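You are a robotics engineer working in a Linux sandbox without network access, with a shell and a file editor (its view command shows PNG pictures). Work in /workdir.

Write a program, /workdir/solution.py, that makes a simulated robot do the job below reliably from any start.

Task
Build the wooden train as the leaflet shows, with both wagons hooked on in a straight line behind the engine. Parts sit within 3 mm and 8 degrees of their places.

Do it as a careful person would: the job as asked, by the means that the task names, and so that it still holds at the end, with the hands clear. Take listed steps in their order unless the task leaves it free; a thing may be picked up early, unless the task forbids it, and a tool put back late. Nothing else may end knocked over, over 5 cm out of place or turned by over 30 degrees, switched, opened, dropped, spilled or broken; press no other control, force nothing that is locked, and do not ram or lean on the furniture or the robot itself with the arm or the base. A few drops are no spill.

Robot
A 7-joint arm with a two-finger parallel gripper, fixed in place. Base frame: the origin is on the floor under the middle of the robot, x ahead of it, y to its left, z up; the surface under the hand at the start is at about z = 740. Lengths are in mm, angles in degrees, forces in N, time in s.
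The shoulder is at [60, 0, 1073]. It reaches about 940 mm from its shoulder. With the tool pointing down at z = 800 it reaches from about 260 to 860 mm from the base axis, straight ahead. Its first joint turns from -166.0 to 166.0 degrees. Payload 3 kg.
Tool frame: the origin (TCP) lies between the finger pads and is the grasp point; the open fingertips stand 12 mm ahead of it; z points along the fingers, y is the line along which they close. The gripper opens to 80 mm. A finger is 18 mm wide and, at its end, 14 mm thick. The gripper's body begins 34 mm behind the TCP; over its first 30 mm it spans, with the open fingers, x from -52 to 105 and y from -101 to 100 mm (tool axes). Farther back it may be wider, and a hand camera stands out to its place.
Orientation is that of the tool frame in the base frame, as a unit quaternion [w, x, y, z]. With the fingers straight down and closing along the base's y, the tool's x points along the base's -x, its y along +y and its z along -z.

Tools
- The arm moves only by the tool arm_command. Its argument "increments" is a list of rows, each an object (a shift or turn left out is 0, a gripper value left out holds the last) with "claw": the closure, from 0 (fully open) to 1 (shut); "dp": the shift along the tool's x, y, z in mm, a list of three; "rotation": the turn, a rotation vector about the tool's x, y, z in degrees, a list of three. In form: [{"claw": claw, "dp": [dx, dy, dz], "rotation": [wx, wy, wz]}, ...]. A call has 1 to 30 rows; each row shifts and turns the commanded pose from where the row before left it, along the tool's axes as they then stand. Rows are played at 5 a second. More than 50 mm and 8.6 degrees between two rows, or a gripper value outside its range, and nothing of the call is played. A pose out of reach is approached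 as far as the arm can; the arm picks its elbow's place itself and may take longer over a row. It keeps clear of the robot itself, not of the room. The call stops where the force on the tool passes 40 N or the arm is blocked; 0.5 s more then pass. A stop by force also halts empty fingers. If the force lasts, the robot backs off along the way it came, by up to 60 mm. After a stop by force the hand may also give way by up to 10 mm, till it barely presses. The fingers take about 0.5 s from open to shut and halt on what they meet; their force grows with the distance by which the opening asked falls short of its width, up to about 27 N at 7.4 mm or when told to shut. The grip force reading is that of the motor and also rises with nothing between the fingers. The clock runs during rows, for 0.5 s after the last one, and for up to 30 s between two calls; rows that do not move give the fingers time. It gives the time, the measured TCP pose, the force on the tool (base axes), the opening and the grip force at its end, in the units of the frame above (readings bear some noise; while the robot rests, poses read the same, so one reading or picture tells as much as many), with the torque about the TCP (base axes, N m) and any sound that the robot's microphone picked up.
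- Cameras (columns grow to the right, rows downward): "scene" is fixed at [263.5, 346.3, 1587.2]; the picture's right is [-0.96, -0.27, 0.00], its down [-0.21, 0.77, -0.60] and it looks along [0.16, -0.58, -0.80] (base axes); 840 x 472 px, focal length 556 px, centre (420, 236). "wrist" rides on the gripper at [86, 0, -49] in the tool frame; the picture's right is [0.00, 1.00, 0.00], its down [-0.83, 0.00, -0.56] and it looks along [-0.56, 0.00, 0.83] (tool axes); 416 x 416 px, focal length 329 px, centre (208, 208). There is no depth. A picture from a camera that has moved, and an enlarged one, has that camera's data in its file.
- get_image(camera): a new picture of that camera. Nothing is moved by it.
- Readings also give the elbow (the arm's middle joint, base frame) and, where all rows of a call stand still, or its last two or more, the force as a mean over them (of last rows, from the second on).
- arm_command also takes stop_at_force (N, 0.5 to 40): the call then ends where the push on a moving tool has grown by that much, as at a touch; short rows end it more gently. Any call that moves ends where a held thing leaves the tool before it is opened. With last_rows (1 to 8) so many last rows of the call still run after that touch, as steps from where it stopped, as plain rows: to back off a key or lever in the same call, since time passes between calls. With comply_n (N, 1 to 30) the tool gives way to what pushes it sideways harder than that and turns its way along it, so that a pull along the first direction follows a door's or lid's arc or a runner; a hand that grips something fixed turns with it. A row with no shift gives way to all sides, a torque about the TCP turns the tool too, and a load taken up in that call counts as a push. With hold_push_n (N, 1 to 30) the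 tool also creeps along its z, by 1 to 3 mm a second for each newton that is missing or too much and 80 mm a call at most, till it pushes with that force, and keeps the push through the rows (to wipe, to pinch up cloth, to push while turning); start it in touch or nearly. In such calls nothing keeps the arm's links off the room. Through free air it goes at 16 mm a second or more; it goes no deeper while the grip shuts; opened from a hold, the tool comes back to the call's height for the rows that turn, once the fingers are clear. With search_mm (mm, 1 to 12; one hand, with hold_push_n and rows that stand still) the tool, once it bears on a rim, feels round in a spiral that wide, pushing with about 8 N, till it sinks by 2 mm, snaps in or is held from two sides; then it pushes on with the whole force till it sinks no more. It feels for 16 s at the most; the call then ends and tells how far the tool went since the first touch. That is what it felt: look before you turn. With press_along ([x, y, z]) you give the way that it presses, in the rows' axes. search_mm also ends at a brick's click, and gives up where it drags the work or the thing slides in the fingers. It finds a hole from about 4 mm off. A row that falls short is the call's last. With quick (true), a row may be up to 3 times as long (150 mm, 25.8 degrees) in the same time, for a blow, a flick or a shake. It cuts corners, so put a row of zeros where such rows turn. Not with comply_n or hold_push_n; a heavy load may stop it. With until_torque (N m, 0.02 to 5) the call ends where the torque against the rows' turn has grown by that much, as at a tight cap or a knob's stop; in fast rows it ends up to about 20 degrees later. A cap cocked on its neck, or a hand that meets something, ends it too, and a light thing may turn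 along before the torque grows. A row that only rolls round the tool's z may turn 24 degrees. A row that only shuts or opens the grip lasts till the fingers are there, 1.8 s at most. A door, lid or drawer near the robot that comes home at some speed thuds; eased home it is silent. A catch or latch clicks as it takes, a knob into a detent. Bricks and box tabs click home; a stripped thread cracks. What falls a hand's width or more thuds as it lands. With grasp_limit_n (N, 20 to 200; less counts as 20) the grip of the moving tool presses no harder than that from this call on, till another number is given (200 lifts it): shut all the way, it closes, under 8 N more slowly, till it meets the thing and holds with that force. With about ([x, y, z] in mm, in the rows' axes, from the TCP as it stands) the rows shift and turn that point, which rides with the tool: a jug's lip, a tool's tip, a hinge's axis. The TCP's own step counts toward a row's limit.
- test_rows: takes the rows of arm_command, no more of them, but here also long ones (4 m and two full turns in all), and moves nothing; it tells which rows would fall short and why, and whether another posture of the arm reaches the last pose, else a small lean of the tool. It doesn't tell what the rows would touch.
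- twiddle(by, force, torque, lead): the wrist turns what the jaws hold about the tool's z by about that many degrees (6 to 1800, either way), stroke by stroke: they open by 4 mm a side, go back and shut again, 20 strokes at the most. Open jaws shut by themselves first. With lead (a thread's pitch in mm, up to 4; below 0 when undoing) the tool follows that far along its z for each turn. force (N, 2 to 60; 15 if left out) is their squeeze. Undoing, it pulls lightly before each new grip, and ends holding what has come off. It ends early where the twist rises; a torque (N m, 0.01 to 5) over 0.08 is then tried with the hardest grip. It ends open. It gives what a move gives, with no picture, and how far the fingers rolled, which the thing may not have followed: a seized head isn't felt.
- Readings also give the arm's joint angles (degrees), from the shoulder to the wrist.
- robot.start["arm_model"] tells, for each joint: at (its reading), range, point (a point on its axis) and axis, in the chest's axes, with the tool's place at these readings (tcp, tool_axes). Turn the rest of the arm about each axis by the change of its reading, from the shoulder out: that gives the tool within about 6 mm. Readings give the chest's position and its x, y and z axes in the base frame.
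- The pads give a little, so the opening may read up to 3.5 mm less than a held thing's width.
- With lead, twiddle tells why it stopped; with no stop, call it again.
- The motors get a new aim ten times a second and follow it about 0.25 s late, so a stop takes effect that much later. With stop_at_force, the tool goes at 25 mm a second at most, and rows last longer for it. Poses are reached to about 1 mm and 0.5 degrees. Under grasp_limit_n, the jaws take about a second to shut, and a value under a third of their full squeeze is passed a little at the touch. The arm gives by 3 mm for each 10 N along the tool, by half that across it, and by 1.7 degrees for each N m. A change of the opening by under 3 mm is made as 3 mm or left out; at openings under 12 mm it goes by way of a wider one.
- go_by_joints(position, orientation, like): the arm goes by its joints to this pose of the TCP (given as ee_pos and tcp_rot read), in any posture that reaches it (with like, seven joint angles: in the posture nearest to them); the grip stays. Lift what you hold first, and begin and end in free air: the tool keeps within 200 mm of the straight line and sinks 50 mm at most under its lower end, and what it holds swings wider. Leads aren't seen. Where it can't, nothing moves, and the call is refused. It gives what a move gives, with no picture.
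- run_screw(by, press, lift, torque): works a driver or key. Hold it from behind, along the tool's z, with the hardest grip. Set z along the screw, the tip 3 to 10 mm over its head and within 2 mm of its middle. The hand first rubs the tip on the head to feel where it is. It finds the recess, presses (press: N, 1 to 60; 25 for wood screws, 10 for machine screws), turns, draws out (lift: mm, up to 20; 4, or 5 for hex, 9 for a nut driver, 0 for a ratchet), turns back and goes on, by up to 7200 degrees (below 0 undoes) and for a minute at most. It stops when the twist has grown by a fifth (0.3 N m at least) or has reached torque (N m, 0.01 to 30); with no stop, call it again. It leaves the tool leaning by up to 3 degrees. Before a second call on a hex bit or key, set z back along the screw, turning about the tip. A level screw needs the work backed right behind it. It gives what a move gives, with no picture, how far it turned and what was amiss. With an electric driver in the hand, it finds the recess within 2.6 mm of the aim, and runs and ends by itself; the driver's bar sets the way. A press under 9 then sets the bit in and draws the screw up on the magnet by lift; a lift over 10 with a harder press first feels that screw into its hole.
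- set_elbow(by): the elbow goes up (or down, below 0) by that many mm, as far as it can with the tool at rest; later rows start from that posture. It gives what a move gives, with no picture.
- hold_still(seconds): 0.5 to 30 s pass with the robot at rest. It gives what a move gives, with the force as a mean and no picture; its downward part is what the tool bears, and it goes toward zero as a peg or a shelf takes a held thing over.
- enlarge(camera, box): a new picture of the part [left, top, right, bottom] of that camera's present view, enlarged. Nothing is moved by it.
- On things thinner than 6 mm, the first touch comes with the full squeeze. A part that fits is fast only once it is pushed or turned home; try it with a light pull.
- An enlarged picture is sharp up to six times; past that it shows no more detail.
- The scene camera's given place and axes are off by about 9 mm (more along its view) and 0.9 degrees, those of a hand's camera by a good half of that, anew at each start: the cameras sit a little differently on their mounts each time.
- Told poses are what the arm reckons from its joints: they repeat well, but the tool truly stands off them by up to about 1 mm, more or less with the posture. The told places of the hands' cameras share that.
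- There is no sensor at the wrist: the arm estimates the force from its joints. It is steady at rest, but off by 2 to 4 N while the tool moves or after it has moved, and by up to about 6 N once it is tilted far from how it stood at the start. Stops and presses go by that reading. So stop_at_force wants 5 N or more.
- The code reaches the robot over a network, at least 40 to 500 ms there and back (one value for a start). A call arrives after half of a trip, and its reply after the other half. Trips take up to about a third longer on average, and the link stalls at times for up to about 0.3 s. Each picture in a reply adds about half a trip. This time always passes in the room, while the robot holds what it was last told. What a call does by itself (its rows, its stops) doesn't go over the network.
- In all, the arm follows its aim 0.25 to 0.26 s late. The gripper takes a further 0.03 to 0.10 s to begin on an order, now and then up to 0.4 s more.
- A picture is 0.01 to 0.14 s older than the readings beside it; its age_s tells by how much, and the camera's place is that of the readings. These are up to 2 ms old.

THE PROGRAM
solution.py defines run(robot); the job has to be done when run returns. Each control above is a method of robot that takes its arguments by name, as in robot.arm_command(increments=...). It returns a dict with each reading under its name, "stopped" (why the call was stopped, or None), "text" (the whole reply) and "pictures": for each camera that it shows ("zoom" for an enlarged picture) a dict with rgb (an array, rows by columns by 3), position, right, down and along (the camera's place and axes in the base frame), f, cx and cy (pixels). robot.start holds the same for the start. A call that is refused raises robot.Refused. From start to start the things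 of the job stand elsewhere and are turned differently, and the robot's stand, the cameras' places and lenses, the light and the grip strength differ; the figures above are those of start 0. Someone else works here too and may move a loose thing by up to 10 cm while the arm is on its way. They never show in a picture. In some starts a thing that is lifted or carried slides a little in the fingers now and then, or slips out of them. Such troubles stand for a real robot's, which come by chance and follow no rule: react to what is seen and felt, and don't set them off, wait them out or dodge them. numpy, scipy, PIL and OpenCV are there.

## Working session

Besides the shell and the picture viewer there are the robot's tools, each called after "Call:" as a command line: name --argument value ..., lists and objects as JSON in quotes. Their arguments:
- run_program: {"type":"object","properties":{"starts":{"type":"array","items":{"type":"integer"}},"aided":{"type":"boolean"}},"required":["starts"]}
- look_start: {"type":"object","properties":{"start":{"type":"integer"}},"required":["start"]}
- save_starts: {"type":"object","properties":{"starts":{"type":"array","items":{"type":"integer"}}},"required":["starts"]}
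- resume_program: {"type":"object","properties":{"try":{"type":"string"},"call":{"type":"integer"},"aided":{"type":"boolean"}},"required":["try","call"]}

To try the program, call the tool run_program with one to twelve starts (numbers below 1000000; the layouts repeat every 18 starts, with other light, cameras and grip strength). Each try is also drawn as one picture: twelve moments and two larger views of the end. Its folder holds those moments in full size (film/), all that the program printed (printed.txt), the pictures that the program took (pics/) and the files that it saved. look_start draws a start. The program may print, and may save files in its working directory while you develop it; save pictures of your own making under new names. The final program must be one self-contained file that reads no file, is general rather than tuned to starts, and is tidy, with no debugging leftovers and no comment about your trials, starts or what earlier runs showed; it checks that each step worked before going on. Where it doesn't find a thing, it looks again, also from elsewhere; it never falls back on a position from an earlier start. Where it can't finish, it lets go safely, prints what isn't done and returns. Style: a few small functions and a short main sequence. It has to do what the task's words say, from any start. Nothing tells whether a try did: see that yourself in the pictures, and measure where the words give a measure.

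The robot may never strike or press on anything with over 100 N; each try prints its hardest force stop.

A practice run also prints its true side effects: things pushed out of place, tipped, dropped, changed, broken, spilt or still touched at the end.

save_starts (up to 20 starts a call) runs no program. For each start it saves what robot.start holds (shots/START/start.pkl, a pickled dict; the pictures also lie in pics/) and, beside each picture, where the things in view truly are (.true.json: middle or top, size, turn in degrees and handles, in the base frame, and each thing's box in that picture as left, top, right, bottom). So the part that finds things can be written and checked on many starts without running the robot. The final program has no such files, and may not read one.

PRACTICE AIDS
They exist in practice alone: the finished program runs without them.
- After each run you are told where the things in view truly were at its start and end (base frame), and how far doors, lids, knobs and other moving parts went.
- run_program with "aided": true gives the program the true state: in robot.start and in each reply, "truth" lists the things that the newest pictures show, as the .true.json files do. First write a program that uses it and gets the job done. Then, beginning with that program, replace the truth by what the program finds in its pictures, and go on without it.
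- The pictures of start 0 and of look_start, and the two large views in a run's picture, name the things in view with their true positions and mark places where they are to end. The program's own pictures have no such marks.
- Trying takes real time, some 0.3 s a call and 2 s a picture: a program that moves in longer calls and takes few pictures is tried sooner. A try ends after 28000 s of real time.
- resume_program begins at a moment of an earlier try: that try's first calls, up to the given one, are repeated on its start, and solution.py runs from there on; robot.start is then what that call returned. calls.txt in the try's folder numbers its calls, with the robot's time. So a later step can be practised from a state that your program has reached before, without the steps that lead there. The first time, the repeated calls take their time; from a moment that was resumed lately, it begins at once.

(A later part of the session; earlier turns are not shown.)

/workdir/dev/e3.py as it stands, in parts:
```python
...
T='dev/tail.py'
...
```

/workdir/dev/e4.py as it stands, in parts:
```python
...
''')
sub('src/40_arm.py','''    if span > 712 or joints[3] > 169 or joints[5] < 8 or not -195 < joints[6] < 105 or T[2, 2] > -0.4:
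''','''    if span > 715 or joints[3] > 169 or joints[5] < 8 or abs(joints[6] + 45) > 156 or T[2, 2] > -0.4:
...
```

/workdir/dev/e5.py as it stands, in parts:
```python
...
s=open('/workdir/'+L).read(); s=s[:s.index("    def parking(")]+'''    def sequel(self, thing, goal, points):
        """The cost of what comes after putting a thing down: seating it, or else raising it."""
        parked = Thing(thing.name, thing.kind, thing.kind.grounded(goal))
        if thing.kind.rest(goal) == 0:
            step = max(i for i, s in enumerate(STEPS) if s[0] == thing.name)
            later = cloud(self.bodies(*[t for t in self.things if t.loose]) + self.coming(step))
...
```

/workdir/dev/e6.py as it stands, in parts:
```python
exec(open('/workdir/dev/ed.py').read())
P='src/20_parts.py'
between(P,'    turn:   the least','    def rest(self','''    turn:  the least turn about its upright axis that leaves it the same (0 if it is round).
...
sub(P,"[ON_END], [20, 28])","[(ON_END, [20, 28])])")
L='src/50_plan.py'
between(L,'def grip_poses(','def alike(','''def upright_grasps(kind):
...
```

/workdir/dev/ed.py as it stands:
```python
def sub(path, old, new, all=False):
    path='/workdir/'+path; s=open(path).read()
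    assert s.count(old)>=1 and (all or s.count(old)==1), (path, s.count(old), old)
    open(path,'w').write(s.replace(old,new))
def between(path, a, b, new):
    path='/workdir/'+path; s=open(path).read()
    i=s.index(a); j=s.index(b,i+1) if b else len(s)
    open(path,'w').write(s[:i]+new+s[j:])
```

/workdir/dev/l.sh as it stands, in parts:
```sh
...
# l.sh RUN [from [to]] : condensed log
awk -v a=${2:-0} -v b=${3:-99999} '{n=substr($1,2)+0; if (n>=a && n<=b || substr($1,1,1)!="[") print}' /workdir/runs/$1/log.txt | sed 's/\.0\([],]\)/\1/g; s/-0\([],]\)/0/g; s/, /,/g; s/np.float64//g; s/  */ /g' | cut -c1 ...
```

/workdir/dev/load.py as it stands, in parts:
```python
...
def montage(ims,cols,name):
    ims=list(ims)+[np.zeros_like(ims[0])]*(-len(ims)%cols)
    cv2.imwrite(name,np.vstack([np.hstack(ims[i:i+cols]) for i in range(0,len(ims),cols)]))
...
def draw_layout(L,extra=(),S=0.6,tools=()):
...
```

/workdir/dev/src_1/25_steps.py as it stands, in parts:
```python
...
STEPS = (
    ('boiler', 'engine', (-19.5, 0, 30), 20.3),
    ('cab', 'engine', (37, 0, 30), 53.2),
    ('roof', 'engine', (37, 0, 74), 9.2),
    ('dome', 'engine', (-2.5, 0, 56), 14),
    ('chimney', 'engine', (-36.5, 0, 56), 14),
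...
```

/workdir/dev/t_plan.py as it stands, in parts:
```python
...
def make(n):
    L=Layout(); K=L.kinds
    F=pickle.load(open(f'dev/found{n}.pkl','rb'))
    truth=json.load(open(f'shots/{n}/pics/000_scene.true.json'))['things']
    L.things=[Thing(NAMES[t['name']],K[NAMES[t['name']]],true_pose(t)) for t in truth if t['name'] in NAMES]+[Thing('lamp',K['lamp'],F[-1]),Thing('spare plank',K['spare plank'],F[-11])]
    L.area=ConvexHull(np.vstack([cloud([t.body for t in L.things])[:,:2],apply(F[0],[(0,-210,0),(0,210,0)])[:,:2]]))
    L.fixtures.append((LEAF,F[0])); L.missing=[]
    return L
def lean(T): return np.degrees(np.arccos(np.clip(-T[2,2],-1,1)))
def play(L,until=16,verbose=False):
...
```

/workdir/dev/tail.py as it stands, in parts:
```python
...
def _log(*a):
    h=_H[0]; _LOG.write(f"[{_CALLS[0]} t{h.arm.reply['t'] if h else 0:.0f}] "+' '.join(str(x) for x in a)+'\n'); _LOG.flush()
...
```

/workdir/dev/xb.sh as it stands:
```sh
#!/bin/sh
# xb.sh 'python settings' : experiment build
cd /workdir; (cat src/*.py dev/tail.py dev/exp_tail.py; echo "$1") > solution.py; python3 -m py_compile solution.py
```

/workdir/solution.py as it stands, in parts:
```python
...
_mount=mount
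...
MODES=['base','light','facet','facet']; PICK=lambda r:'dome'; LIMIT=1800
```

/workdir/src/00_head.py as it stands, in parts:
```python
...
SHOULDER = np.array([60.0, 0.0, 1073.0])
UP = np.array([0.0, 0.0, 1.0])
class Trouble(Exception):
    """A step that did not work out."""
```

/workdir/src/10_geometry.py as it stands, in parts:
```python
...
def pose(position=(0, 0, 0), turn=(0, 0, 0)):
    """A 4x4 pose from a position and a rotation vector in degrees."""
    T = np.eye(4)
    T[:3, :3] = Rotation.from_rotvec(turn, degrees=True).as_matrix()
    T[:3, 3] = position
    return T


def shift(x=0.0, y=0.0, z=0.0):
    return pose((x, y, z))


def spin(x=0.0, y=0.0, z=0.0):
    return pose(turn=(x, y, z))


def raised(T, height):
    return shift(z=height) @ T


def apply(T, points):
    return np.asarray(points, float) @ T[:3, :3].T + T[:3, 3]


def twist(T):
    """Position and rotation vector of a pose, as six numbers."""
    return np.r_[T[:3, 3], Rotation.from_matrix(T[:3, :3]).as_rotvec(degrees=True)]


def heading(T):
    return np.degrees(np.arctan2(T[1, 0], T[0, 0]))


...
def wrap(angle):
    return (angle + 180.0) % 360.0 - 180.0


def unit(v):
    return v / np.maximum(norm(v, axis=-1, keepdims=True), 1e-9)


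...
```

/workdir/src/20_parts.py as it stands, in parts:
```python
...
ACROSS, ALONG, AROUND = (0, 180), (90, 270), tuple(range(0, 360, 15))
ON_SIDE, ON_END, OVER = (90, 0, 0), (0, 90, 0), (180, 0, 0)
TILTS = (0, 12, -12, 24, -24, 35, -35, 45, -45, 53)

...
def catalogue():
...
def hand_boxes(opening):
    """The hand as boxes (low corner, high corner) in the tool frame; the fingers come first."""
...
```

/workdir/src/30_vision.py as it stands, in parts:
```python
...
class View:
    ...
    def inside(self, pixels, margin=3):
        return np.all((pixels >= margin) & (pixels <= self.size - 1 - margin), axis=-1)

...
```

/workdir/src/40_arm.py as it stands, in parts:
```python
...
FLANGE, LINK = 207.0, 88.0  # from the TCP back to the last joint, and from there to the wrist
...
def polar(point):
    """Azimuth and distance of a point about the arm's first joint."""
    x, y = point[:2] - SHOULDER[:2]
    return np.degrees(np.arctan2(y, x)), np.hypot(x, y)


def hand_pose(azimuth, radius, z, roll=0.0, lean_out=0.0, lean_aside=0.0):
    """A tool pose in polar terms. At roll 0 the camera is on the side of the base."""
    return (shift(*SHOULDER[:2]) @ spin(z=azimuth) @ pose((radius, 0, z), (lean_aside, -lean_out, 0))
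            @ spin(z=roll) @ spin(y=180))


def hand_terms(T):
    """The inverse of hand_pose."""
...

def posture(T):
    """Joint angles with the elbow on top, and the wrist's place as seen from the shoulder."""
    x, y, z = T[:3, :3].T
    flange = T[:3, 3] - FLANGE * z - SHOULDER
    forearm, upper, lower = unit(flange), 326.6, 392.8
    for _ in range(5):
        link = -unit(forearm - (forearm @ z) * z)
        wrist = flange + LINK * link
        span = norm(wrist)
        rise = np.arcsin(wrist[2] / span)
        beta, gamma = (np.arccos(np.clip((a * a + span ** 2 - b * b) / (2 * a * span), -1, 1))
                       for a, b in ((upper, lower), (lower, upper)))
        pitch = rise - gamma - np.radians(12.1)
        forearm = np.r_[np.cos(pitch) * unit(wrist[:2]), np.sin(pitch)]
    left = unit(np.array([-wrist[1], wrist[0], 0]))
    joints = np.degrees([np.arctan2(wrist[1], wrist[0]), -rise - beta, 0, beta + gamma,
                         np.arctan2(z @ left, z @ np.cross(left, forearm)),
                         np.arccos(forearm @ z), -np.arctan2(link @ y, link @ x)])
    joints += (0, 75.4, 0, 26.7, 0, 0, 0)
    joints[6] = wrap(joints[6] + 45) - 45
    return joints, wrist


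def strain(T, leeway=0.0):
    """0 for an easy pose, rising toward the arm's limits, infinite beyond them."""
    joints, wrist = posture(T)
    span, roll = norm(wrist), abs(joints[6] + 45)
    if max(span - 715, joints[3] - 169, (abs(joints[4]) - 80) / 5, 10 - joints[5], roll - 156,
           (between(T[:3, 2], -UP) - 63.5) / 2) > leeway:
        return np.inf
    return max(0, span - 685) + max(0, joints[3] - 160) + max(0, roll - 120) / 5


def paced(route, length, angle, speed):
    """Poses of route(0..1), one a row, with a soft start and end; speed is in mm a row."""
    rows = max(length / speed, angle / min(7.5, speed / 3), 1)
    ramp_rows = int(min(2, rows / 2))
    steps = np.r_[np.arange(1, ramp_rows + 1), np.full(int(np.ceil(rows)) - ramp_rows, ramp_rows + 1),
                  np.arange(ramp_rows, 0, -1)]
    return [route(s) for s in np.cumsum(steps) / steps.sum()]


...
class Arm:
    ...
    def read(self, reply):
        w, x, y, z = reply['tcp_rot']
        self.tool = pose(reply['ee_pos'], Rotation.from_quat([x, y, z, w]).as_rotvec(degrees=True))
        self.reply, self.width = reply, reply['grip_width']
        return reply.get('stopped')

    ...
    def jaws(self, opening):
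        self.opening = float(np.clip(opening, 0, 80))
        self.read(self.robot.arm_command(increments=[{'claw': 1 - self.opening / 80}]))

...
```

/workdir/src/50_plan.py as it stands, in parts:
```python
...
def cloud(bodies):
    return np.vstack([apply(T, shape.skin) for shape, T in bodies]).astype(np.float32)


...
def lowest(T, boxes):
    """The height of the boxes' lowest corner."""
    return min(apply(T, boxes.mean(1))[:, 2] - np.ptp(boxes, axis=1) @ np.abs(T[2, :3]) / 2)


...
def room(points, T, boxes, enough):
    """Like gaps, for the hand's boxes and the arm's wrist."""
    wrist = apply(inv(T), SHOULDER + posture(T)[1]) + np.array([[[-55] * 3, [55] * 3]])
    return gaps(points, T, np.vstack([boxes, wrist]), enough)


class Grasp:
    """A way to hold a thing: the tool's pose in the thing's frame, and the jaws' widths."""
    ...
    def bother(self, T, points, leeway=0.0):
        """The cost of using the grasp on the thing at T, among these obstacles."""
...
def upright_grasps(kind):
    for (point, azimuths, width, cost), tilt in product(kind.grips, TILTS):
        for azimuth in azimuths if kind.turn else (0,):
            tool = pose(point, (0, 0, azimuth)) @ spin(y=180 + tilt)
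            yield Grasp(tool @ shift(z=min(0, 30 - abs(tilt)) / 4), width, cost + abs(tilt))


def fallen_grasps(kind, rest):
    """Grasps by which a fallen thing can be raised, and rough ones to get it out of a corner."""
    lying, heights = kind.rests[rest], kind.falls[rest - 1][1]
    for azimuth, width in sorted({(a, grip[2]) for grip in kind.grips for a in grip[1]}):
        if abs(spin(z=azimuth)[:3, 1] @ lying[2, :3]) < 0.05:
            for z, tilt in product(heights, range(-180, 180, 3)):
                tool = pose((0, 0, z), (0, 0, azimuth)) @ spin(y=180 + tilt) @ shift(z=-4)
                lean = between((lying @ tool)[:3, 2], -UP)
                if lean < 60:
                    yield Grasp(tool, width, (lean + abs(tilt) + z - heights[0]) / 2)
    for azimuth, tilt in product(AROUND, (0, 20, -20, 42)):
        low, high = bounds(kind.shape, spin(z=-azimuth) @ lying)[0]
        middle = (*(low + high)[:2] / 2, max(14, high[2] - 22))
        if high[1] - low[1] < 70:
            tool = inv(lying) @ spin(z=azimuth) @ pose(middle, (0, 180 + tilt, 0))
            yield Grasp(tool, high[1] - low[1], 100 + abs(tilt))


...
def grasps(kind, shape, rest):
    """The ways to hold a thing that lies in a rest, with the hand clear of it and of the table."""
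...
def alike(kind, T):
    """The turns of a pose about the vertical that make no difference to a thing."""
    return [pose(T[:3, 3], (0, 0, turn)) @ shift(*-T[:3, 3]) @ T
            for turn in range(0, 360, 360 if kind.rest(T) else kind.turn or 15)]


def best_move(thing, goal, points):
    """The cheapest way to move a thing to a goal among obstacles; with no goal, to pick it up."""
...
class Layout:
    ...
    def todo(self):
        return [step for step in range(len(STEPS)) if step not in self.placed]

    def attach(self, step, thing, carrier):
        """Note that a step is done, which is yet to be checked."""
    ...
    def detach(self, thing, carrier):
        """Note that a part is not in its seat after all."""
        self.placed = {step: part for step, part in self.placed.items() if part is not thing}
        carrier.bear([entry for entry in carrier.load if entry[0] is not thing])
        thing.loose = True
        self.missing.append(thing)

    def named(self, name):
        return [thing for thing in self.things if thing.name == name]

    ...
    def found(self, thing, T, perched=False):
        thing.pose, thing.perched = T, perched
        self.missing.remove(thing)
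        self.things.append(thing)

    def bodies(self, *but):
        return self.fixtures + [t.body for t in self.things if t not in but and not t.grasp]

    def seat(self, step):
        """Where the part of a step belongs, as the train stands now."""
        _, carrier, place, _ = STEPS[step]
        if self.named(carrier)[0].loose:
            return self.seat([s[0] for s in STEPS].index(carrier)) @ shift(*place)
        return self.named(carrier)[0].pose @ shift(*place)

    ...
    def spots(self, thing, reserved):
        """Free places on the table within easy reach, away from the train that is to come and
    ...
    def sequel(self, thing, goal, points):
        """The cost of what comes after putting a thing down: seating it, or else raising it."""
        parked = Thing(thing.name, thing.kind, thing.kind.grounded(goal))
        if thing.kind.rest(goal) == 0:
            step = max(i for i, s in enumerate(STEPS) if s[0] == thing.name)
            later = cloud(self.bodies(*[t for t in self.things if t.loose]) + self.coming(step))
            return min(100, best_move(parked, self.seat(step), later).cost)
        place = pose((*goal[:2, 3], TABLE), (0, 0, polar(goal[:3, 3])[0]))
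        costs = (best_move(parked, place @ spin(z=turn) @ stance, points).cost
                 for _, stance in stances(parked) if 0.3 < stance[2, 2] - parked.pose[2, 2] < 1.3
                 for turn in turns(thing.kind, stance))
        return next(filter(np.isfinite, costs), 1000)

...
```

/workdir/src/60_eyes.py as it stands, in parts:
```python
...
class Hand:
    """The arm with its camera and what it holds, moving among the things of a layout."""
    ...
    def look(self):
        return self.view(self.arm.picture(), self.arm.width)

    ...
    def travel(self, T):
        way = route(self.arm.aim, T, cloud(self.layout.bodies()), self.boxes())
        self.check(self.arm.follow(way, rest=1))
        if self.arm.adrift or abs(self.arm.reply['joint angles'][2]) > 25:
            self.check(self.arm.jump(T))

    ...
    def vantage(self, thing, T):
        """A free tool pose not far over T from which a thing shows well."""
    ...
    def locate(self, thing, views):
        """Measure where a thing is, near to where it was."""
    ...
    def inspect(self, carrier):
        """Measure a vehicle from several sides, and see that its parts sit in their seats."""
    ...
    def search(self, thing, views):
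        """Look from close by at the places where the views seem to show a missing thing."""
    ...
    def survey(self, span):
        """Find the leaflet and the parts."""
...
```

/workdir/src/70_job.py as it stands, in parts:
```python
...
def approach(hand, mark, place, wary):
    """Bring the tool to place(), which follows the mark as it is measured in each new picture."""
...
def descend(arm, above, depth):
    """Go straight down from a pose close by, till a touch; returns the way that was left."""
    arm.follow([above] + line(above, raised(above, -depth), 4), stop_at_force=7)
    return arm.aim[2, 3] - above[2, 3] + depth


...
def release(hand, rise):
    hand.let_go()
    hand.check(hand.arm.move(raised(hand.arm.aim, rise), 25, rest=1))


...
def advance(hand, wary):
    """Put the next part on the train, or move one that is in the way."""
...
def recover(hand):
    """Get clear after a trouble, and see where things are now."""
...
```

```bash
cd /workdir && cat > dev/t_dbg.py <<'EOF'
__name__='x'; exec(open('/workdir/dev/t_plan.py').read())
ims=[]
for n in (4,5):
    L=make(n); play(L,6); t=L.named('orange block')[0]; goal=L.seat(6)
    others=[x for x in L.things if x.loose and x is not t]
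    m=best_move(t,goal,cloud(L.bodies(t))); m2=best_move(t,goal,cloud(L.bodies(t,*others)))
    print(n,m.cost,m2.cost,polar(goal[:3,3]),heading(goal))
    for g in grasps(t.kind,t.shape,0):
      if g.cost<15:
        print(g.cost,[(hand_terms(T@g.tool).round().tolist(),posture(T@g.tool)[0].round().tolist(),strain(T@g.tool),room(cloud(L.bodies(t)),T@g.tool,g.boxes,12).round().min()) for T in alike(t.kind,goal)][0])
    ims.append(draw_layout(L))
montage(ims,2,'dev/a.png')
EOF
timeout 200 python3 dev/t_dbg.py | sed 's/np.float64//g; s/\.0\([],)]\)/\1/g'
```

```text
4 inf inf ((-29.66168431305771), (561.7177456300217)) -89.00000000000001
0.0 ([-30, 562, 786, -59, 0, -0], [-30, 31, 0, 123, -0, 26, 59], 0, (-10))
0.0 ([-30, 562, 786, 121, -0, 0], [-30, 31, 0, 123, 0, 26, -121], 0, (-5))
12.0 ([-30, 562, 786, -59, -6, 10], [-31, 32, 0, 118, 17, 37, 44], 0, (-8))
12.0 ([-30, 562, 786, 121, 6, -10], [-30, 30, 0, 126, -31, 20, -93], 0, (-9))
12.0 ([-30, 562, 786, -59, 6, -10], [-30, 30, 0, 126, -31, 20, 87], (2.4064490620740004), (-15))
12.0 ([-30, 562, 786, 121, -6, 10], [-31, 32, 0, 118, 17, 37, -136], 0, (-8))
2.0 ([-30, 562, 790, -59, 0, -0], [-30, 30, 0, 124, -0, 26, 59], 0, (-6))
2.0 ([-30, 562, 790, 121, -0, 0], [-30, 30, 0, 124, 0, 26, -121], 0, (-1))
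14.0 ([-30, 562, 790, -59, -6, 10], [-31, 32, 0, 118, 17, 38, 44], 0, (-4))
14.0 ([-30, 562, 790, 121, 6, -10], [-30, 30, 0, 126, -30, 21, -93], 0, (-5))
14.0 ([-30, 562, 790, -59, 6, -10], [-30, 30, 0, 126, -30, 21, 87], (2.3180631265693137), (-15))
14.0 ([-30, 562, 790, 121, -6, 10], [-31, 32, 0, 118, 17, 38, -136], 0, (-4))
4.0 ([-30, 562, 795, -59, 0, -0], [-30, 29, 0, 124, -0, 27, 59], 0, (-1))
4.0 ([-30, 562, 795, 121, -0, 0], [-30, 29, 0, 124, 0, 27, -121], 0, (4))
5 inf inf ((-15.632483469144496), (476.26501077324303)) -84.0
0.0 ([-16, 476, 786, -68, 0, -0], [-16, 22, 0, 141, -0, 17, 68], 0, (-10))
0.0 ([-16, 476, 786, 112, -0, 0], [-16, 22, 0, 141, 0, 17, -112], 0, (-5))
12.0 ([-16, 476, 786, -68, -4, 11], [-17, 23, 0, 136, 25, 27, 45], 0, (-8))
12.0 ([-16, 476, 786, 112, 4, -11], [-17, 22, 0, 140, -41, 17, -75], 0, (-9))
12.0 ([-16, 476, 786, -68, 4, -11], [-17, 22, 0, 140, -41, 17, 105], (6.009392198806529), (-15))
12.0 ([-16, 476, 786, 112, -4, 11], [-17, 23, 0, 136, 25, 27, -135], 0, (-8))
2.0 ([-16, 476, 790, -68, 0, -0], [-16, 21, 0, 141, -0, 18, 68], 0, (-6))
2.0 ([-16, 476, 790, 112, -0, 0], [-16, 21, 0, 141, 0, 18, -112], 0, (-1))
14.0 ([-16, 476, 790, -68, -4, 11], [-17, 22, 0, 136, 24, 28, 45], 0, (-4))
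14.0 ([-16, 476, 790, 112, 4, -11], [-17, 21, 0, 141, -40, 17, -76], 0, (-5))
14.0 ([-16, 476, 790, -68, 4, -11], [-17, 21, 0, 141, -40, 17, 104], (5.870560014082469), (-15))
14.0 ([-16, 476, 790, 112, -4, 11], [-17, 22, 0, 136, 24, 28, -135], 0, (-4))
4.0 ([-16, 476, 795, -68, 0, -0], [-16, 21, 0, 141, -0, 19, 68], 0, (-1))
4.0 ([-16, 476, 795, 112, -0, 0], [-16, 21, 0, 141, 0, 19, -112], 0, (4))
```

```bash
cd /workdir && cat > dev/t_dbg.py <<'EOF'
__name__='x'; exec(open('/workdir/dev/t_plan.py').read())
ims=[]
for n in (4,5):
    L=make(n); play(L,6); t=L.named('orange block')[0]; goal=L.seat(6)
    others=[x for x in L.things if x.loose and x is not t]; P=cloud(L.bodies(t,*others))
    g=[g for g in grasps(t.kind,t.shape,0) if g.cost==4][1]
    print([g.bother(T,P) for T in alike(t.kind,goal)], [(g.bother(T,P),hand_terms(T@g.tool).round().tolist(),posture(T@g.tool)[0].round().tolist()) for T in [t.pose]])
    g=[g for g in grasps(t.kind,t.shape,0) if g.cost==4][0]
    print([g.bother(T,P) for T in alike(t.kind,goal)], [(g.bother(T,P),hand_terms(T@g.tool).round().tolist(),posture(T@g.tool)[0].round().tolist()) for T in [t.pose]])
    print([s.round().tolist() for s in islice(L.spots(t,()),8)])
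    ims.append(draw_layout(L,[(t.shape,pose((*s,740))) for s in islice(L.spots(t,()),8)]))
montage(ims,2,'dev/a.png')
EOF
timeout 200 python3 dev/t_dbg.py | sed 's/np.float64//g; s/\.0\([],)]\)/\1/g'
```

```text
[(23.357579700352325), inf] [(inf, [-27, 374, 765, -135, -0, -0], [-27, 18, 0, 158, -0, 4, -225])]
[inf, (23.35757970035239)] [(inf, [-27, 374, 765, 45, 0, 0], [-27, 18, 0, 158, 0, 4, -45])]
[[394, -169], [424, -154], [394, -139], [424, -184], [469, 71], [394, -199], [439, 71], [424, -124]]
[(23.357598125774935), inf] [(inf, [-21, 607, 765, 7, 0, 0], [-21, 39, 0, 113, 0, 29, -7])]
[inf, (23.357598125774935)] [((inf), [-21, 607, 765, 187, -0, -0], [-21, 39, 0, 113, -0, 29, -187])]
[[399, 164], [399, 194], [414, 239], [429, 149], [429, 179], [429, 209], [399, 134], [624, -61]]
```

```bash
cd /workdir && python3 - <<'EOF'
import pickle,re,glob,numpy as np
s=pickle.load(open('shots/0/start.pkl','rb'))
m=s['arm_model']
print([ (j['range']) for j in (m['joints'] if isinstance(m,dict) else m)])
rows=[]
for f in glob.glob('runs/0[15]*/log.txt'):
    for l in open(f):
        g=re.search(r'travel (\[.*?\]) err (\[.*?\]) j (\[.*?\])',l)
        if g:
            t,e,j=map(eval,g.groups()); rows.append((t,e,j))
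rows.sort(key=lambda r:r[2][5])
for r in rows[:10]: print(r[0],r[2],max(map(abs,r[1])))
print()
rows.sort(key=lambda r:r[0][1]+0.3*r[0][2])
for r in rows[:8]: print(r[0],r[2],max(map(abs,r[1])))
EOF
```

```text
Traceback (most recent call last):
  File "<stdin>", line 4, in <module>
KeyError: 'joints'
```

```bash
cd /workdir && python3 - <<'EOF'
import pickle,re,glob,numpy as np
s=pickle.load(open('shots/0/start.pkl','rb'))
m=s['arm_model']
print(re.findall(r"'range': [\[(].*?[\])]",str(m)))
rows=[]
for f in glob.glob('runs/0[15]*/log.txt'):
    for l in open(f):
        g=re.search(r'travel (\[.*?\]) err (\[.*?\]) j (\[.*?\])',l)
        if g:
            t,e,j=map(eval,g.groups()); rows.append((t,e,j))
rows.sort(key=lambda r:r[2][5])
for r in rows[:8]: print(r[0],r[2],max(map(abs,r[1])))
print()
rows.sort(key=lambda r:r[0][1]+0.3*r[0][2])
for r in rows[:6]: print(r[0],r[2],max(map(abs,r[1])))
EOF
```

```text
["'range': [[-164.0, 164.0]"]
[66.0, 565.0, 816.0, 180.0, 27.0, -0.0] [73.1, 29.1, -13.4, 135.5, -35.8, -13.9, -146.6] 0.8
[66.0, 567.0, 841.0, 0.0, 24.0, 0.0] [66.3, 23.2, 1.3, 138.1, 6.9, -5.6, -6.2] 1.0
[-9.0, 527.0, 855.0, 169.0, 25.0, -5.0] [-2.2, 18.3, -15.2, 138.7, -65.7, -3.5, -110.1] 0.6
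[-39.0, 600.0, 841.0, -36.0, 20.0, -14.0] [-15.0, 28.2, -24.7, 127.7, -25.4, 8.4, 64.0] 0.3
[-14.0, 460.0, 899.0, 170.0, 15.0, -3.0] [-7.8, 0.2, -7.6, 154.4, -12.2, 10.5, -159.4] 0.4
[-14.0, 460.0, 899.0, 170.0, 15.0, -3.0] [-7.3, 0.1, -7.8, 154.2, -11.4, 11.3, -160.2] 0.3
[-13.0, 515.0, 899.0, 170.0, 15.0, -3.0] [-12.0, 7.2, -1.8, 144.3, -9.1, 13.7, -161.9] 0.4
[-13.0, 515.0, 899.0, 170.0, 15.0, -3.0] [-12.8, 7.4, -1.1, 144.2, -9.4, 13.9, -161.7] 0.4

[5.0, 248.0, 841.0, 11.0, -24.0, -4.0] [15.7, -7.8, -9.9, 167.2, -7.3, 44.4, -2.9] 0.4
[4.0, 270.0, 855.0, -0.0, -25.0, 0.0] [15.1, -6.9, -11.1, 162.5, -1.8, 49.1, 1.5] 0.6
[-43.0, 316.0, 841.0, 76.0, -3.0, -12.0] [-60.3, -5.7, 18.3, 167.7, -25.6, 23.0, -50.6] 0.4
[16.0, 324.0, 834.0, 72.0, -4.0, -11.0] [35.8, -2.6, -20.0, 165.2, -31.7, 24.5, -42.1] 0.5
[-19.0, 326.0, 831.0, -26.0, -11.0, 5.0] [-51.1, -0.6, 31.2, 162.1, 10.9, 29.6, 15.4] 0.7
[3.0, 332.0, 841.0, 89.0, 0.0, 12.0] [25.3, -4.2, -23.0, 166.4, 31.6, 20.2, -119.0] 0.4
```

```bash
cd /workdir && python3 - <<'EOF'
import pickle
print(str(pickle.load(open('shots/0/start.pkl','rb'))['arm_model'])[:900])
exec(open('/workdir/dev/ed.py').read())
between('src/40_arm.py','def posture(T):','def paced(','''def posture(T):
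    """Joint angles with the elbow on top, and the wrist's place as seen from the shoulder."""
    x, y, z = T[:3, :3].T
    flange = wrist = T[:3, 3] - FLANGE * z - SHOULDER
    upper, lower = 326.6, 392.8
    for _ in range(4):
        span, out = norm(wrist), unit(wrist * (1, 1, 0))
        rise = np.arcsin(wrist[2] / span)
        beta, gamma = (np.arccos(np.clip((a * a + span ** 2 - b * b) / (2 * a * span), -1, 1))
                       for a, b in ((upper, lower), (lower, upper)))
        pitch = rise - gamma - np.radians(12.1)
        forearm = np.cos(pitch) * out + np.sin(pitch) * UP
        under, left = np.sin(pitch) * out - np.cos(pitch) * UP, np.array([-out[1], out[0], 0])
        way = -1 if z @ under < -abs(z @ left) else 1
        swivel = np.arctan2(way * z @ left, max(way * z @ under, 0.2 - abs(z @ left)))
        hinge = np.cos(swivel) * left - np.sin(swivel) * under
        turn = np.arctan2(-hinge @ x, hinge @ y)
        wrist = flange + LINK * (np.cos(turn) * x + np.sin(turn) * y)
    joints = np.degrees([np.arctan2(wrist[1], wrist[0]), -rise - beta, 0, beta + gamma, swivel,
                         way * np.arccos(forearm @ z), -turn]) + (0, 75.4, 0, 26.7, 0, 0, 0)
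    joints[6] = wrap(joints[6] + 45) - 45
    return joints, wrist


def strain(T, leeway=0.0):
    """0 for an easy pose, rising toward the arm's limits, infinite beyond them."""
    joints, wrist = posture(T)
    span, roll, swivel = norm(wrist), abs(joints[6] + 45), abs(joints[4])
    if max(span - 715, joints[3] - 169, (swivel - 85) / 5, -20 - joints[5], roll - 156,
           (between(T[:3, 2], -UP) - 63.5) / 2) > leeway:
        return np.inf
    return sum(max(0, excess) for excess in (span - 685, joints[3] - 160, (swivel - 45) / 2,
                                             -joints[5], (roll - 120) / 5))


''')
sub('src/50_plan.py',"return min(100, best_move(parked","return min(300, best_move(parked")
EOF
cat > dev/t_dbg.py <<'EOF'
exec(open('/workdir/dev/load.py').read())
import re
rows=[]
for f in glob.glob('runs/0[15]*/log.txt'):
    for l in open(f):
        g=re.search(r'travel (\[.*?\]) err (\[.*?\]) j (\[.*?\])',l)
        if g: rows.append(list(map(eval,g.groups())))
rows.sort(key=lambda r:r[2][5])
for r in rows[:7]+rows[100:900:200]: print(r[0],np.round(r[2]).tolist(),posture(hand_pose(*r[0]))[0].round().tolist(),round(strain(hand_pose(*r[0])),1))
d=np.array([wrap(posture(hand_pose(*r[0]))[0]-r[2]) for r in rows]); print(np.percentile(np.abs(d),[50,90,99],axis=0).round())
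for r in (200,250,290,330,370,410): print(r,posture(hand_pose(0,r,760))[0].round())
t=time.time(); T=hand_pose(0,500,800,20,10,10)
for i in range(1000): strain(T)
print(time.time()-t)
EOF
python3 dev/t_dbg.py | sed 's/\.0\([],)]\)/\1/g'
```

```text
{'at': [-58.91, -23.76, -1.24, 144.05, -0.56, 59.71, -59.78], 'range': [[-164.0, 164.0], [-99.0, 99.0], [-164.0, 164.0], [6.0, 174.0], [-164.0, 164.0], [-33.0, 179.0], [-209.0, 119.0]], 'point': [[60.0, 0.0, 0.0], [60.0, 0.0, 0.0], [-5.7, 109.0, 289.2], [31.7, 43.5, 322.4], [219.0, -279.3, 200.0], [219.0, -279.3, 200.0], [263.3, -355.4, 93.0]], 'axis': [[0.0, 0.0, 1.0], [0.8564, 0.5164, 0.0], [-0.208, 0.345, 0.9152], [0.8664, 0.4993, 0.0087], [0.435, -0.7459, -0.5044], [0.8639, 0.5036, 0.0003], [0.0002, 0.0002, -1.0]], 'slides': [False, False, False, False, False, False, False], 'tcp': [263.3, -355.3, -7.0], 'tool_axes': [[-1.0, -0.0004, -0.0002], [-0.0004, 1.0, 0.0002], [0.0002, 0.0002, -1.0]]}
[66, 565, 816, 180, 27, -0] [73, 29, -13, 136, -36, -14, -147] [66, 28, 0, 138, 0, -13, -180] 16.2
[66, 567, 841, 0, 24, 0] [66, 23, 1, 138, 7, -6, -6] [66, 23, 0, 138, 0, -5, 0] 5.1
[-9, 527, 855, 169, 25, -5] [-2, 18, -15, 139, -66, -4, -110] [-6, 18, 0, 137, -5, 1, -173] 1.6
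[-39, 600, 841, -36, 20, -14] [-15, 28, -25, 128, -25, 8, 64] [-42, 26, 0, 125, -58, 15, 89] 9.2
[-14, 460, 899, 170, 15, -3] [-8, 0, -8, 154, -12, 10, -159] [-16, 0, 0, 154, -14, 11, -158] 0
[-14, 460, 899, 170, 15, -3] [-7, 0, -8, 154, -11, 11, -160] [-16, 0, 0, 154, -14, 11, -158] 0
[-13, 515, 899, 170, 15, -3] [-12, 7, -2, 144, -9, 14, -162] [-14, 7, 0, 144, -12, 14, -160] 0
[32, 482, 866, 12, 0, 0] [33, 10, -1, 141, 0, 29, -12] [32, 10, 0, 141, 0, 29, -12] 0
[45, 552, 907, 83, 1, -0] [41, 14, 4, 127, -2, 38, -82] [45, 14, 0, 127, 0, 38, -83] 0
[-2, 615, 903, 69, -0, -0] [-14, 24, 13, 112, -8, 44, -64] [-2, 24, 0, 113, 0, 44, -69] 0
[-20, 444, 994, 72, -6, -19] [-9, -7, -4, 138, -22, 60, -53] [-14, -7, 0, 138, -21, 59, -53] 0
[[ 7.  0.  7.  0.  2.  0.  1.]
 [18.  1. 18.  0.  7.  1.  5.]
 [24.  2. 24.  1. 16.  2. 10.]]
200 [  0.  15.   0. 184.   0. -19.   0.]
250 [  0.  14.   0. 177.   0. -11.   0.]
290 [  0.  15.   0. 171.   0.  -6.   0.]
330 [  0.  16.   0. 165.   0.  -1.   0.]
370 [  0.  19.   0. 158.   0.   3.   0.]
410 [  0.  21.   0. 151.   0.   7.   0.]
0.1667795181274414
```

```bash
cd /workdir && (timeout 500 python3 dev/t_plan.py 0 1 2 3 4 5 > dev/o1 & timeout 500 python3 dev/t_plan.py 6 7 9 10 11 12 > dev/o2; wait); cat dev/o1 dev/o2 | sed 's/ r0 l0//g; s/ t0\/0//g; s/ block//g' | cut -c1-330
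```

```text
0 16 roof 27 t12/12 | dome 41 | PARK teal 11 | goods wagon 34 t12/12 | PARK orange 25 | plank 47 t12/12 | PARK lamp 0 12s
1 16 goods wagon 23 t12/12 | plank 36 | PARK churn 0 13s
2 16 boiler 34 t12/12 | PARK churn 0 | goods wagon 25 t12/12 | orange 73 | PARK churn 0 13s
3 16 cab 29 t12/12 | PARK teal 0 | PARK orange 27 | white ring 36 | lamp 57 t12/12 12s
4 7 dome 35 | PARK orange 3 | PARK teal 7 | PARK churn 0 | TROUBLE no way to move the white ring 8s
5 16 cab 43 t24/24 | dome 36 | PARK white ring 0 | PARK churn 0 | PARK orange 27 t24/24 | teal 21 t12/12 | plank 34 t12/12 | churn 63 t45/45 13s
6 16 boiler 63 t24/24 | dome 36 | PARK yellow ring 0 | PARK churn 0 | PARK orange 29 12s
7 16 PARK chimney 5 | dome 40 | goods wagon 60 t24/24 | PARK lamp 0 11s
9 16 goods wagon 13 t12/12 | lamp 39 t24/24 9s
10 16 dome 35 | PARK orange 6 | PARK churn 0 | goods wagon 25 t12/12 | PARK teal 30 | plank 57 t35/35 11s
11 16 roof 41 t12/12 | dome 37 | chimney 35 t24/24 | PARK white ring 0 | PARK churn 0 | goods wagon 28 t12/12 | PARK orange 30 | plank 41 t12/12 15s
12 16 PARK cab 46 t24/24 | chimney 15 t12/12 | goods wagon 12 t12/12 10s
```

```bash
cd /workdir && cat > dev/t_dbg.py <<'EOF'
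__name__='x'; exec(open('/workdir/dev/t_plan.py').read())
L=make(4); play(L,7); t=L.named('white ring')[0]; print(polar(t.pose[:3,3])); P=cloud(L.bodies(t)); rows=[]
for g in grasps(t.kind,t.shape,0):
    for a in AROUND:
        T=t.pose@spin(z=a)@g.tool; s=max(strain(T),strain(raised(T,60)))
        if np.isfinite(s): rows.append((round(room(P,T,g.boxes,12).min()),g.cost,round(s),hand_terms(T).round().tolist(),posture(T)[0].round().tolist()))
for r in sorted(rows)[-6:]: print(r)
print(best_move(t,None,P).cost,best_move(t,L.seat(7),P).cost)
cv2.imwrite('dev/a.png',draw_layout(L))
EOF
timeout 200 python3 dev/t_dbg.py | sed 's/np.float64//g; s/\.0\([],)]\)/\1/g'
```

```text
((-38.94304779469045), (884.5789959070925))
(-13, 55, 37, [-39, 880, 763, 168, 52, -11], [-42, 85, 0, 43, -60, 7, -114])
(-12, 57, 36, [-39, 880, 768, 168, 52, -11], [-42, 83, 0, 44, -60, 7, -114])
(-11, 47, 31, [-39, 882, 763, 183, 45, 2], [-38, 84, 0, 45, 10, 6, -192])
(-10, 45, 32, [-39, 882, 759, 183, 45, 2], [-38, 85, 0, 44, 10, 7, -192])
(-9, 49, 29, [-39, 882, 768, 183, 45, 2], [-38, 83, 0, 46, 10, 6, -192])
inf inf
```

View /workdir/dev/a.png

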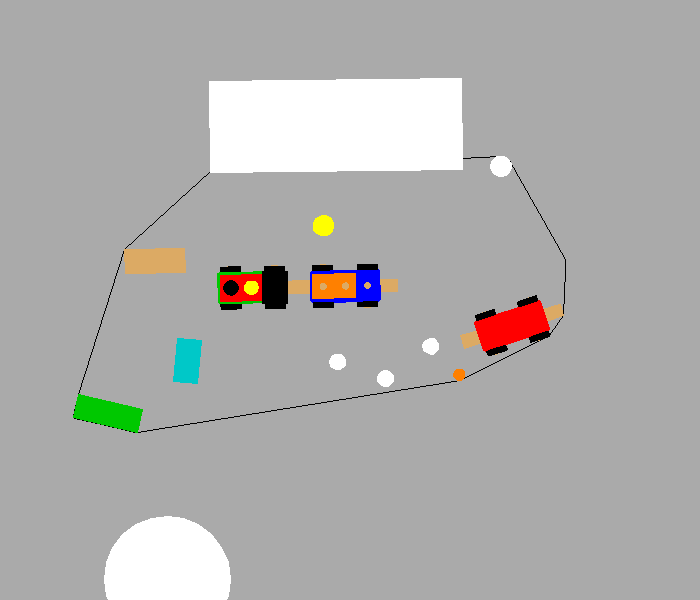

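```bash
cd /workdir && cat > dev/t_dbg.py <<'EOF'
__name__='x'; exec(open('/workdir/dev/t_plan.py').read())
L=make(4); play(L,7); t=L.named('white ring')[0]; P=cloud(L.bodies(t)); rows=[]
print(twist(inv(L.fixtures[-1][1])@t.pose).round())
for g in grasps(t.kind,t.shape,0):
    for a in range(0,360,5):
        T=t.pose@spin(z=a)@g.tool; j,w=posture(T); r=room(P,T,g.boxes,12).min()
        if r>1 and norm(w)<725: rows.append((round(norm(w)),round(r),g.cost,a,hand_terms(T).round().tolist(),j.round().tolist(),strain(T),strain(raised(T,60))))
for r in sorted(rows)[:14]: print(r)
EOF
timeout 200 python3 dev/t_dbg.py | sed 's/np.float64//g; s/\.0\([],)]\)/\1/g'
```

```text
[   4. -274.    0.   -0.   -0.  -37.]
(716, 2, 49, 190, [-39, 882, 768, 193, 44, 10], [-37, 83, 0, 45, 47, 12, 125], inf, inf)
(716, 4, 57, 190, [-39, 880, 768, 193, 52, 12], [-35, 83, 0, 45, 69, 8, 105], inf, (34.52727808644635))
(716, 7, 49, 195, [-39, 882, 768, 198, 43, 14], [-37, 83, 0, 43, 50, 16, 119], inf, inf)
(717, 5, 47, 195, [-39, 882, 763, 198, 43, 14], [-37, 84, 0, 41, 49, 16, 119], inf, inf)
(717, 10, 49, 200, [-39, 882, 768, 203, 41, 18], [-38, 83, 0, 40, 51, 21, 114], inf, inf)
(718, 3, 55, 190, [-39, 880, 763, 193, 52, 12], [-35, 84, 0, 45, 70, 9, 103], inf, (35.04852362767752))
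(718, 5, 45, 195, [-39, 882, 759, 198, 43, 14], [-38, 85, 0, 40, 48, 17, 120], inf, inf)
(718, 8, 47, 200, [-39, 882, 763, 203, 41, 18], [-39, 85, 0, 39, 50, 21, 115], inf, inf)
(718, 12, 49, 205, [-39, 882, 768, 208, 40, 21], [-40, 85, 0, 37, 51, 26, 111], inf, (32.244281365764024))
(719, 8, 45, 200, [-39, 882, 759, 203, 41, 18], [-39, 86, 0, 37, 50, 21, 116], inf, inf)
(719, 12, 47, 205, [-39, 882, 763, 208, 40, 21], [-40, 87, 0, 34, 50, 27, 112], inf, (33.18139213021351))
(719, 12, 57, 205, [-39, 881, 768, 208, 47, 25], [-39, 82, 0, 44, 78, 23, 84], inf, (40.56498475133994))
(719, 12, 57, 210, [-39, 881, 768, 213, 44, 29], [-40, 84, 0, 39, 72, 29, 87], inf, (38.311975532741464))
(720, 12, 45, 205, [-39, 882, 759, 208, 40, 21], [-40, 88, 0, 32, 49, 27, 113], inf, (33.936035410892636))
```

```bash
cd /workdir && python3 - <<'EOF'
exec(open('/workdir/dev/ed.py').read())
sub('src/20_parts.py',"45, -45, 53)","45, -45, 49, 53)")
sub('src/50_plan.py',"min(0, 30 - abs(tilt)) / 4","min(0, 30 - abs(tilt)) / 2.7")
sub('src/40_arm.py',"span - 715, joints[3]","span - 716.5, joints[3]")
EOF
cat > dev/t_dbg.py <<'EOF'
__name__='x'; exec(open('/workdir/dev/t_plan.py').read())
L=make(4); play(L,7); t=L.named('white ring')[0]; P=cloud(L.bodies(t)); T0=t.pose
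for d in ((0,0),(2,0),(0,-2),(0,2),(2,-2),(-2,2)):
  for yaw in (0,7):
    t.pose=shift(*d)@T0@spin(z=yaw); m=best_move(t,None,P); print(d,yaw,round(m.cost) if m.thing else None,m.thing and posture(m.start@m.grasp.tool)[0].round().tolist())
t.pose=T0; print(play(L))
EOF
timeout 200 python3 dev/t_dbg.py | sed 's/np.float64//g; s/\.0\([],)]\)/\1/g'
```

```text
(0, 0) 0 None None
(0, 0) 7 None None
(2, 0) 0 None None
(2, 0) 7 None None
(0, -2) 0 None None
(0, -2) 7 None None
(0, 2) 0 105 [-40, 81, 0, 43, 74, 28, 85]
(0, 2) 7 91 [-39, 82, 0, 42, 53, 22, 110]
(2, -2) 0 None None
(2, -2) 7 None None
(-2, 2) 0 98 [-40, 82, 0, 41, 64, 28, 94]
(-2, 2) 7 89 [-39, 82, 0, 42, 54, 22, 109]
['TROUBLE no way to move the white ring']
```

```bash
cd /workdir && cat > dev/t_dbg.py <<'EOF'
__name__='x'; exec(open('/workdir/dev/t_plan.py').read())
L=make(4); t=L.named('white ring')[0]; P=cloud(L.fixtures); rows=[]
az=polar(t.pose[:3,3])[0]; T0=pose(t.pose[:3,3],(0,0,az)); bx=hand_boxes(47)
for tilt in (35,40,45,49,53):
  for z,s in ((16,-6),(16,-10),(20,-6),(20,-10)):
    o=[]
    for a in range(180,231,5):
        T=T0@pose((0,0,z),(0,0,a))@spin(y=180+tilt)@shift(z=s); j,w=posture(T); r=room(P,T,bx,12).min()
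        if r>2 and norm(w)<720: o.append(f'{a}:{norm(w):.0f}/{r:.0f}/{j[4]:.0f}/{j[6]:.0f}')
    if o: print(tilt,z,s,f'low {lowest(T,bx)-740:.0f}',*o)
EOF
timeout 200 python3 dev/t_dbg.py
```

```text
35 16 -10 low 9 200:719/7/24/-219
35 20 -10 low 13 195:716/3/21/-211 200:718/8/25/-219
40 16 -6 low 6 200:717/5/34/132 205:719/8/36/127
40 16 -10 low 9 195:713/4/32/-222 200:715/8/36/130 205:717/12/39/124 210:719/12/39/120
40 20 -6 low 10 200:716/7/35/132 205:718/11/37/126
40 20 -10 low 13 195:712/5/32/-222 200:714/9/37/129 205:716/12/39/123 210:719/12/40/119
45 16 -6 low 5 200:717/7/51/116 205:718/11/51/112 210:720/12/51/110
45 16 -10 low 8 195:716/5/55/116 200:715/8/55/112 205:716/12/54/109 210:717/12/53/107 215:719/12/49/109
45 20 -6 low 9 195:716/4/50/120 200:716/8/52/115 205:717/12/52/112 210:719/12/51/109
45 20 -10 low 12 195:716/7/55/115 200:715/9/55/112 205:715/12/55/109 210:717/12/54/106 215:719/12/51/105
49 16 -6 low 5 205:720/12/67/97 210:719/12/63/98
49 16 -10 low 8 205:718/12/70/94 210:717/12/65/96 215:719/12/61/96
49 20 -6 low 9 205:719/12/67/97 210:719/12/63/98 215:720/12/59/99
49 20 -10 low 12 205:717/12/70/94 210:717/12/65/95 215:718/12/62/96
53 16 -10 low 6 210:718/12/77/84 215:719/12/71/87
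53 20 -6 low 8 210:719/12/75/86
53 20 -10 low 10 210:717/12/77/84 215:718/12/72/86 220:719/12/64/92
```

```bash
cd /workdir && python3 - <<'EOF'
exec(open('/workdir/dev/ed.py').read())
sub('src/20_parts.py',"45, -45, 49, 53)","45, -45, 53)")
sub('src/50_plan.py',"min(0, 30 - abs(tilt)) / 2.7","np.clip((30 - abs(tilt)) / 1.5, -10, 0)")
sub('src/40_arm.py',"span - 716.5, joints[3]","span - 718, joints[3]")
EOF
cat > dev/t_dbg.py <<'EOF'
__name__='x'; exec(open('/workdir/dev/t_plan.py').read())
K=catalogue()
def bite(shape,g):
    p=apply(inv(g.tool),shape.skin); inside=(np.abs(p[:,0])<9)&(np.abs(p[:,2])<11.5)
    return np.ptp(p[inside,1])/g.width if inside.any() else 0, np.sum(inside&(np.abs(p[:,1])>g.width/2-1.2))
for n,k in K.items():
    if not k.grips: continue
    for rest in range(len(k.rests)):
        gs=grasps(k,k.shape,rest); B=[(bite(k.shape,g),g) for g in gs]
        bad=sorted({(round(lean(k.rests[rest]@g.tool)),round((k.rests[rest]@g.tool)[2,3]),round(b[0],2),int(b[1])) for b,g in B if b[0]<0.93 and g.cost<100})
        rough=sum(b[0]<0.85 for b,g in B if g.cost>=100)
        if bad or rough: print(n,rest,len(gs),len(bad),bad[:7],'rough bad',rough)
L=make(4); play(L,7); t=L.named('white ring')[0]; P=cloud(L.bodies(t)); T0=t.pose
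for d in ((0,0),(2,0),(0,-2),(2,-2)):
  for yaw in (0,7):
    t.pose=shift(*d)@T0@spin(z=yaw); m=best_move(t,None,P); print(d,yaw,round(m.cost) if m.thing else None,m.thing and posture(m.start@m.grasp.tool)[0].round().tolist())
t.pose=T0; print(play(L))
EOF
timeout 200 python3 dev/t_dbg.py | sed 's/np.float64//g; s/\.0\([],)]\)/\1/g'
```

```text
boiler 2 136 0 [] rough bad 12
orange block 1 102 0 [] rough bad 36
orange block 2 128 0 [] rough bad 2
teal block 1 102 0 [] rough bad 36
teal block 2 128 0 [] rough bad 2
roof 1 146 0 [] rough bad 32
churn 1 204 0 [] rough bad 12
chimney 1 148 0 [] rough bad 20
chimney 2 840 45 [(0, 25, (0.72), 0), (0, 25, (0.75), 0), (3, 25, (0.72), 0), (3, 25, (0.75), 0), (6, 25, (0.72), 0), (6, 25, (0.75), 0), (9, 25, (0.72), 0)] rough bad 96
(0, 0) 0 91 [-41, 83, 0, 38, 53, 30, 105]
(0, 0) 7 87 [-39, 83, 0, 42, 54, 22, 109]
(2, 0) 0 106 [-40, 82, 0, 41, 73, 28, 86]
(2, 0) 7 88 [-39, 84, 0, 40, 53, 22, 111]
(0, -2) 0 92 [-41, 84, 0, 36, 52, 31, 106]
(0, -2) 7 88 [-39, 83, 0, 41, 53, 22, 110]
(2, -2) 0 106 [-41, 83, 0, 40, 72, 29, 87]
(2, -2) 7 91 [-39, 82, 0, 42, 53, 22, 111]
['white ring 97 t45/45', 'plank 36 t12/12']
```

```bash
cd /workdir && python3 - <<'EOF'
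exec(open('/workdir/dev/ed.py').read())
sub('src/50_plan.py',"for azimuth, tilt in product(AROUND, (0, 20, -20, 42)):","for azimuth, tilt in product(ACROSS + ALONG if kind.turn else AROUND, (0, 20, -20, 42)):")
EOF
cat > dev/exp_tail.py <<'EOF'

# ======== experiment
_rng=np.random.default_rng(int(_tm.time()*1000)%10**9); _RES=[]; _T0=_tm.time(); _MODE=[None]
def _truth(hand,name):
    n={'dome':'yellow steam dome','chimney':'black chimney'}[name]
    return next((t for t in hand.arm.robot.truth if t['name']==n),None)
def _ok(hand,name):
    x=_truth(hand,name); return bool(x and abs(x['centre'][2]-{'dome':813,'chimney':818}[name])<2.5 and x['tilt']<12)
_pick=pick
def pick(hand,move,wary):
    t=move.thing; _MODE[0]=None; L=hand.layout
    if t.name==PART and t.kind.rest(t.pose)==0 and norm(move.goal[:3,3]-L.seat(3)[:3,3])<1 and (not t.perched or getattr(t,'again',0)):
        m=_MODE[0]=_rng.choice(MODES[PART])
        if m.startswith('cage'): move=move._replace(grasp=Grasp(raised(move.grasp.tool,float(m[4:])+12-26),22))
        if m in ('along','across'):
            want=heading(L.seat(3))+(90 if m=='along' else 0); d=(want-heading(move.goal@move.grasp.tool)+90)%180-90
            if getattr(t,'again',0): move=move._replace(start=move.start@spin(z=d))
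            move=move._replace(goal=move.goal@spin(z=d))
            if np.isinf(strain(move.goal@move.grasp.tool)): move=move._replace(start=move.start@spin(z=180*getattr(t,'again',0)),goal=move.goal@spin(z=180))
    _GOAL[0]=move.goal; _pick(hand,move,wary)
_GOAL=[None]; _mount=mount
def mount(hand,goal,wary):
    layout,thing,step=hand.layout,hand.held,hand.layout.todo[0]; arm=hand.arm; mode=_MODE[0]
    if mode is None: return _mount(hand,goal,wary)
    goal=_GOAL[0]; carrier=layout.named('engine')[0]; home=shift(*STEPS[step][2]); turn=inv(carrier.pose@home)@goal
    G=lambda:carrier.pose@home@turn
    hand.travel(hand.vantage(carrier,raised(goal,20)@inv(hand.hold)))
    above=approach(hand,carrier,lambda:G()@shift(z=20)@inv(hand.hold),False)
    descend(arm,above,22 if mode.startswith('cage') else 24)
    hand.look(); off=twist(inv(carrier.pose@home)@thing.pose@inv(turn)); w=arm.width; note=[]
    if off[2]>2.5: arm.move(raised(arm.aim,40),10,rest=1); raise Trouble('not in')
    before=carrier.pose; layout.attach(step,thing,carrier)
    if mode.startswith('cage'):
        st=lambda:(lambda x:x and (x['centre'][2],x['tilt']))(_truth(hand,PART))
        arm.jaws(w+3.2); note+=[arm.width,st()]; arm.move(raised(arm.aim,4),4,rest=4); note+=[arm.width,st()]
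    release(hand,69); view=hand.look(); ok=_ok(hand,PART); x=_truth(hand,PART)
    _log('EXP',thing.name,mode,'off',off[:5].round(1).tolist(),'w',w,note,'tilt',x and x['tilt'],'OK' if ok else 'POP')
    _RES.append((mode,ok))
    if not ok: return
    hand.locate(carrier,[view]); rolled=twist(inv(before)@carrier.pose)[0]
    if abs(rolled)>2.5: _log('EXP rolled',round(rolled,1)); _RES[-1]=(mode,0.5)
    layout.unchecked.remove(carrier)
_locate=Hand.locate
def _loc(h,thing,views):
    if getattr(thing,'again',0) and thing.perched:
        if _ok(h,thing.name): return
        thing.again=False; _log('EXP late pop?',_truth(h,thing.name))
    _locate(h,thing,views)
Hand.locate=_loc
_take=Hand.take
def _tk(h,thing,grasp):
    again=getattr(thing,'again',0) and thing.perched; thing.again=False
    try: _take(h,thing,grasp)
    except Trouble: _log('EXP miss at closing',again); raise
    if again: grasp.cost=0 if grasp.cost<25 else grasp.cost
Hand.take=_tk
def _run(robot):
    global PART,STEPS
    hand,setbacks,troubled=Hand(robot),0,False; PART=PICK(robot)
    if PART=='chimney': STEPS=STEPS[:3]+(STEPS[4],STEPS[3])+STEPS[5:]
    while setbacks<6 and _tm.time()-_T0<LIMIT:
        layout=hand.layout; n=len(_RES)
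        try:
            if layout.area is None: hand.survey(45)
            elif troubled or any(t.kind.grips for t in layout.missing): recover(hand)
            elif layout.unchecked and not hand.held: hand.inspect(layout.unchecked[0])
            elif layout.todo[0]>3:
                t=layout.placed[3]; T=layout.named('engine')[0].pose@shift(*STEPS[3][2])
                if not _ok(hand,PART): _log('EXP FALSE SEAT',_truth(hand,PART)); print('FALSE SEAT'); break
                layout.detach(t,layout.named('engine')[0]); layout.found(t,T,True); t.again=True
            else: advance(hand,False)
            troubled=False
        except Trouble: setbacks,troubled=setbacks+1,True
        if len(_RES)>n: setbacks=0
    print(PART,{str(m):f'{sum(not r[1] for r in _RES if r[0]==m)}+{sum(r[1]==0.5 for r in _RES if r[0]==m)}/{sum(r[0]==m for r in _RES)}' for m in set(MODES[PART])})
EOF
python3 - <<'EOF'
import pickle
for n in (9,1,16,8): print(n,pickle.load(open(f'/workdir/shots/{n}/start.pkl','rb'))['ee_pos'])
EOF
```

```text
9 [429.4, 225.8, 1029.3]
1 [481.0, 82.7, 1067.2]
16 [257.8, 411.2, 1018.9]
8 [493.0, 12.7, 1033.7]
```

```bash
cd /workdir && dev/xb.sh "MODES={'dome':['cage30.5','cage29'],'chimney':['across','along']}; PICK=lambda r:'dome' if r.start['ee_pos'][1]>200 else 'chimney'; LIMIT=1500"
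```

```text
(no output)
```

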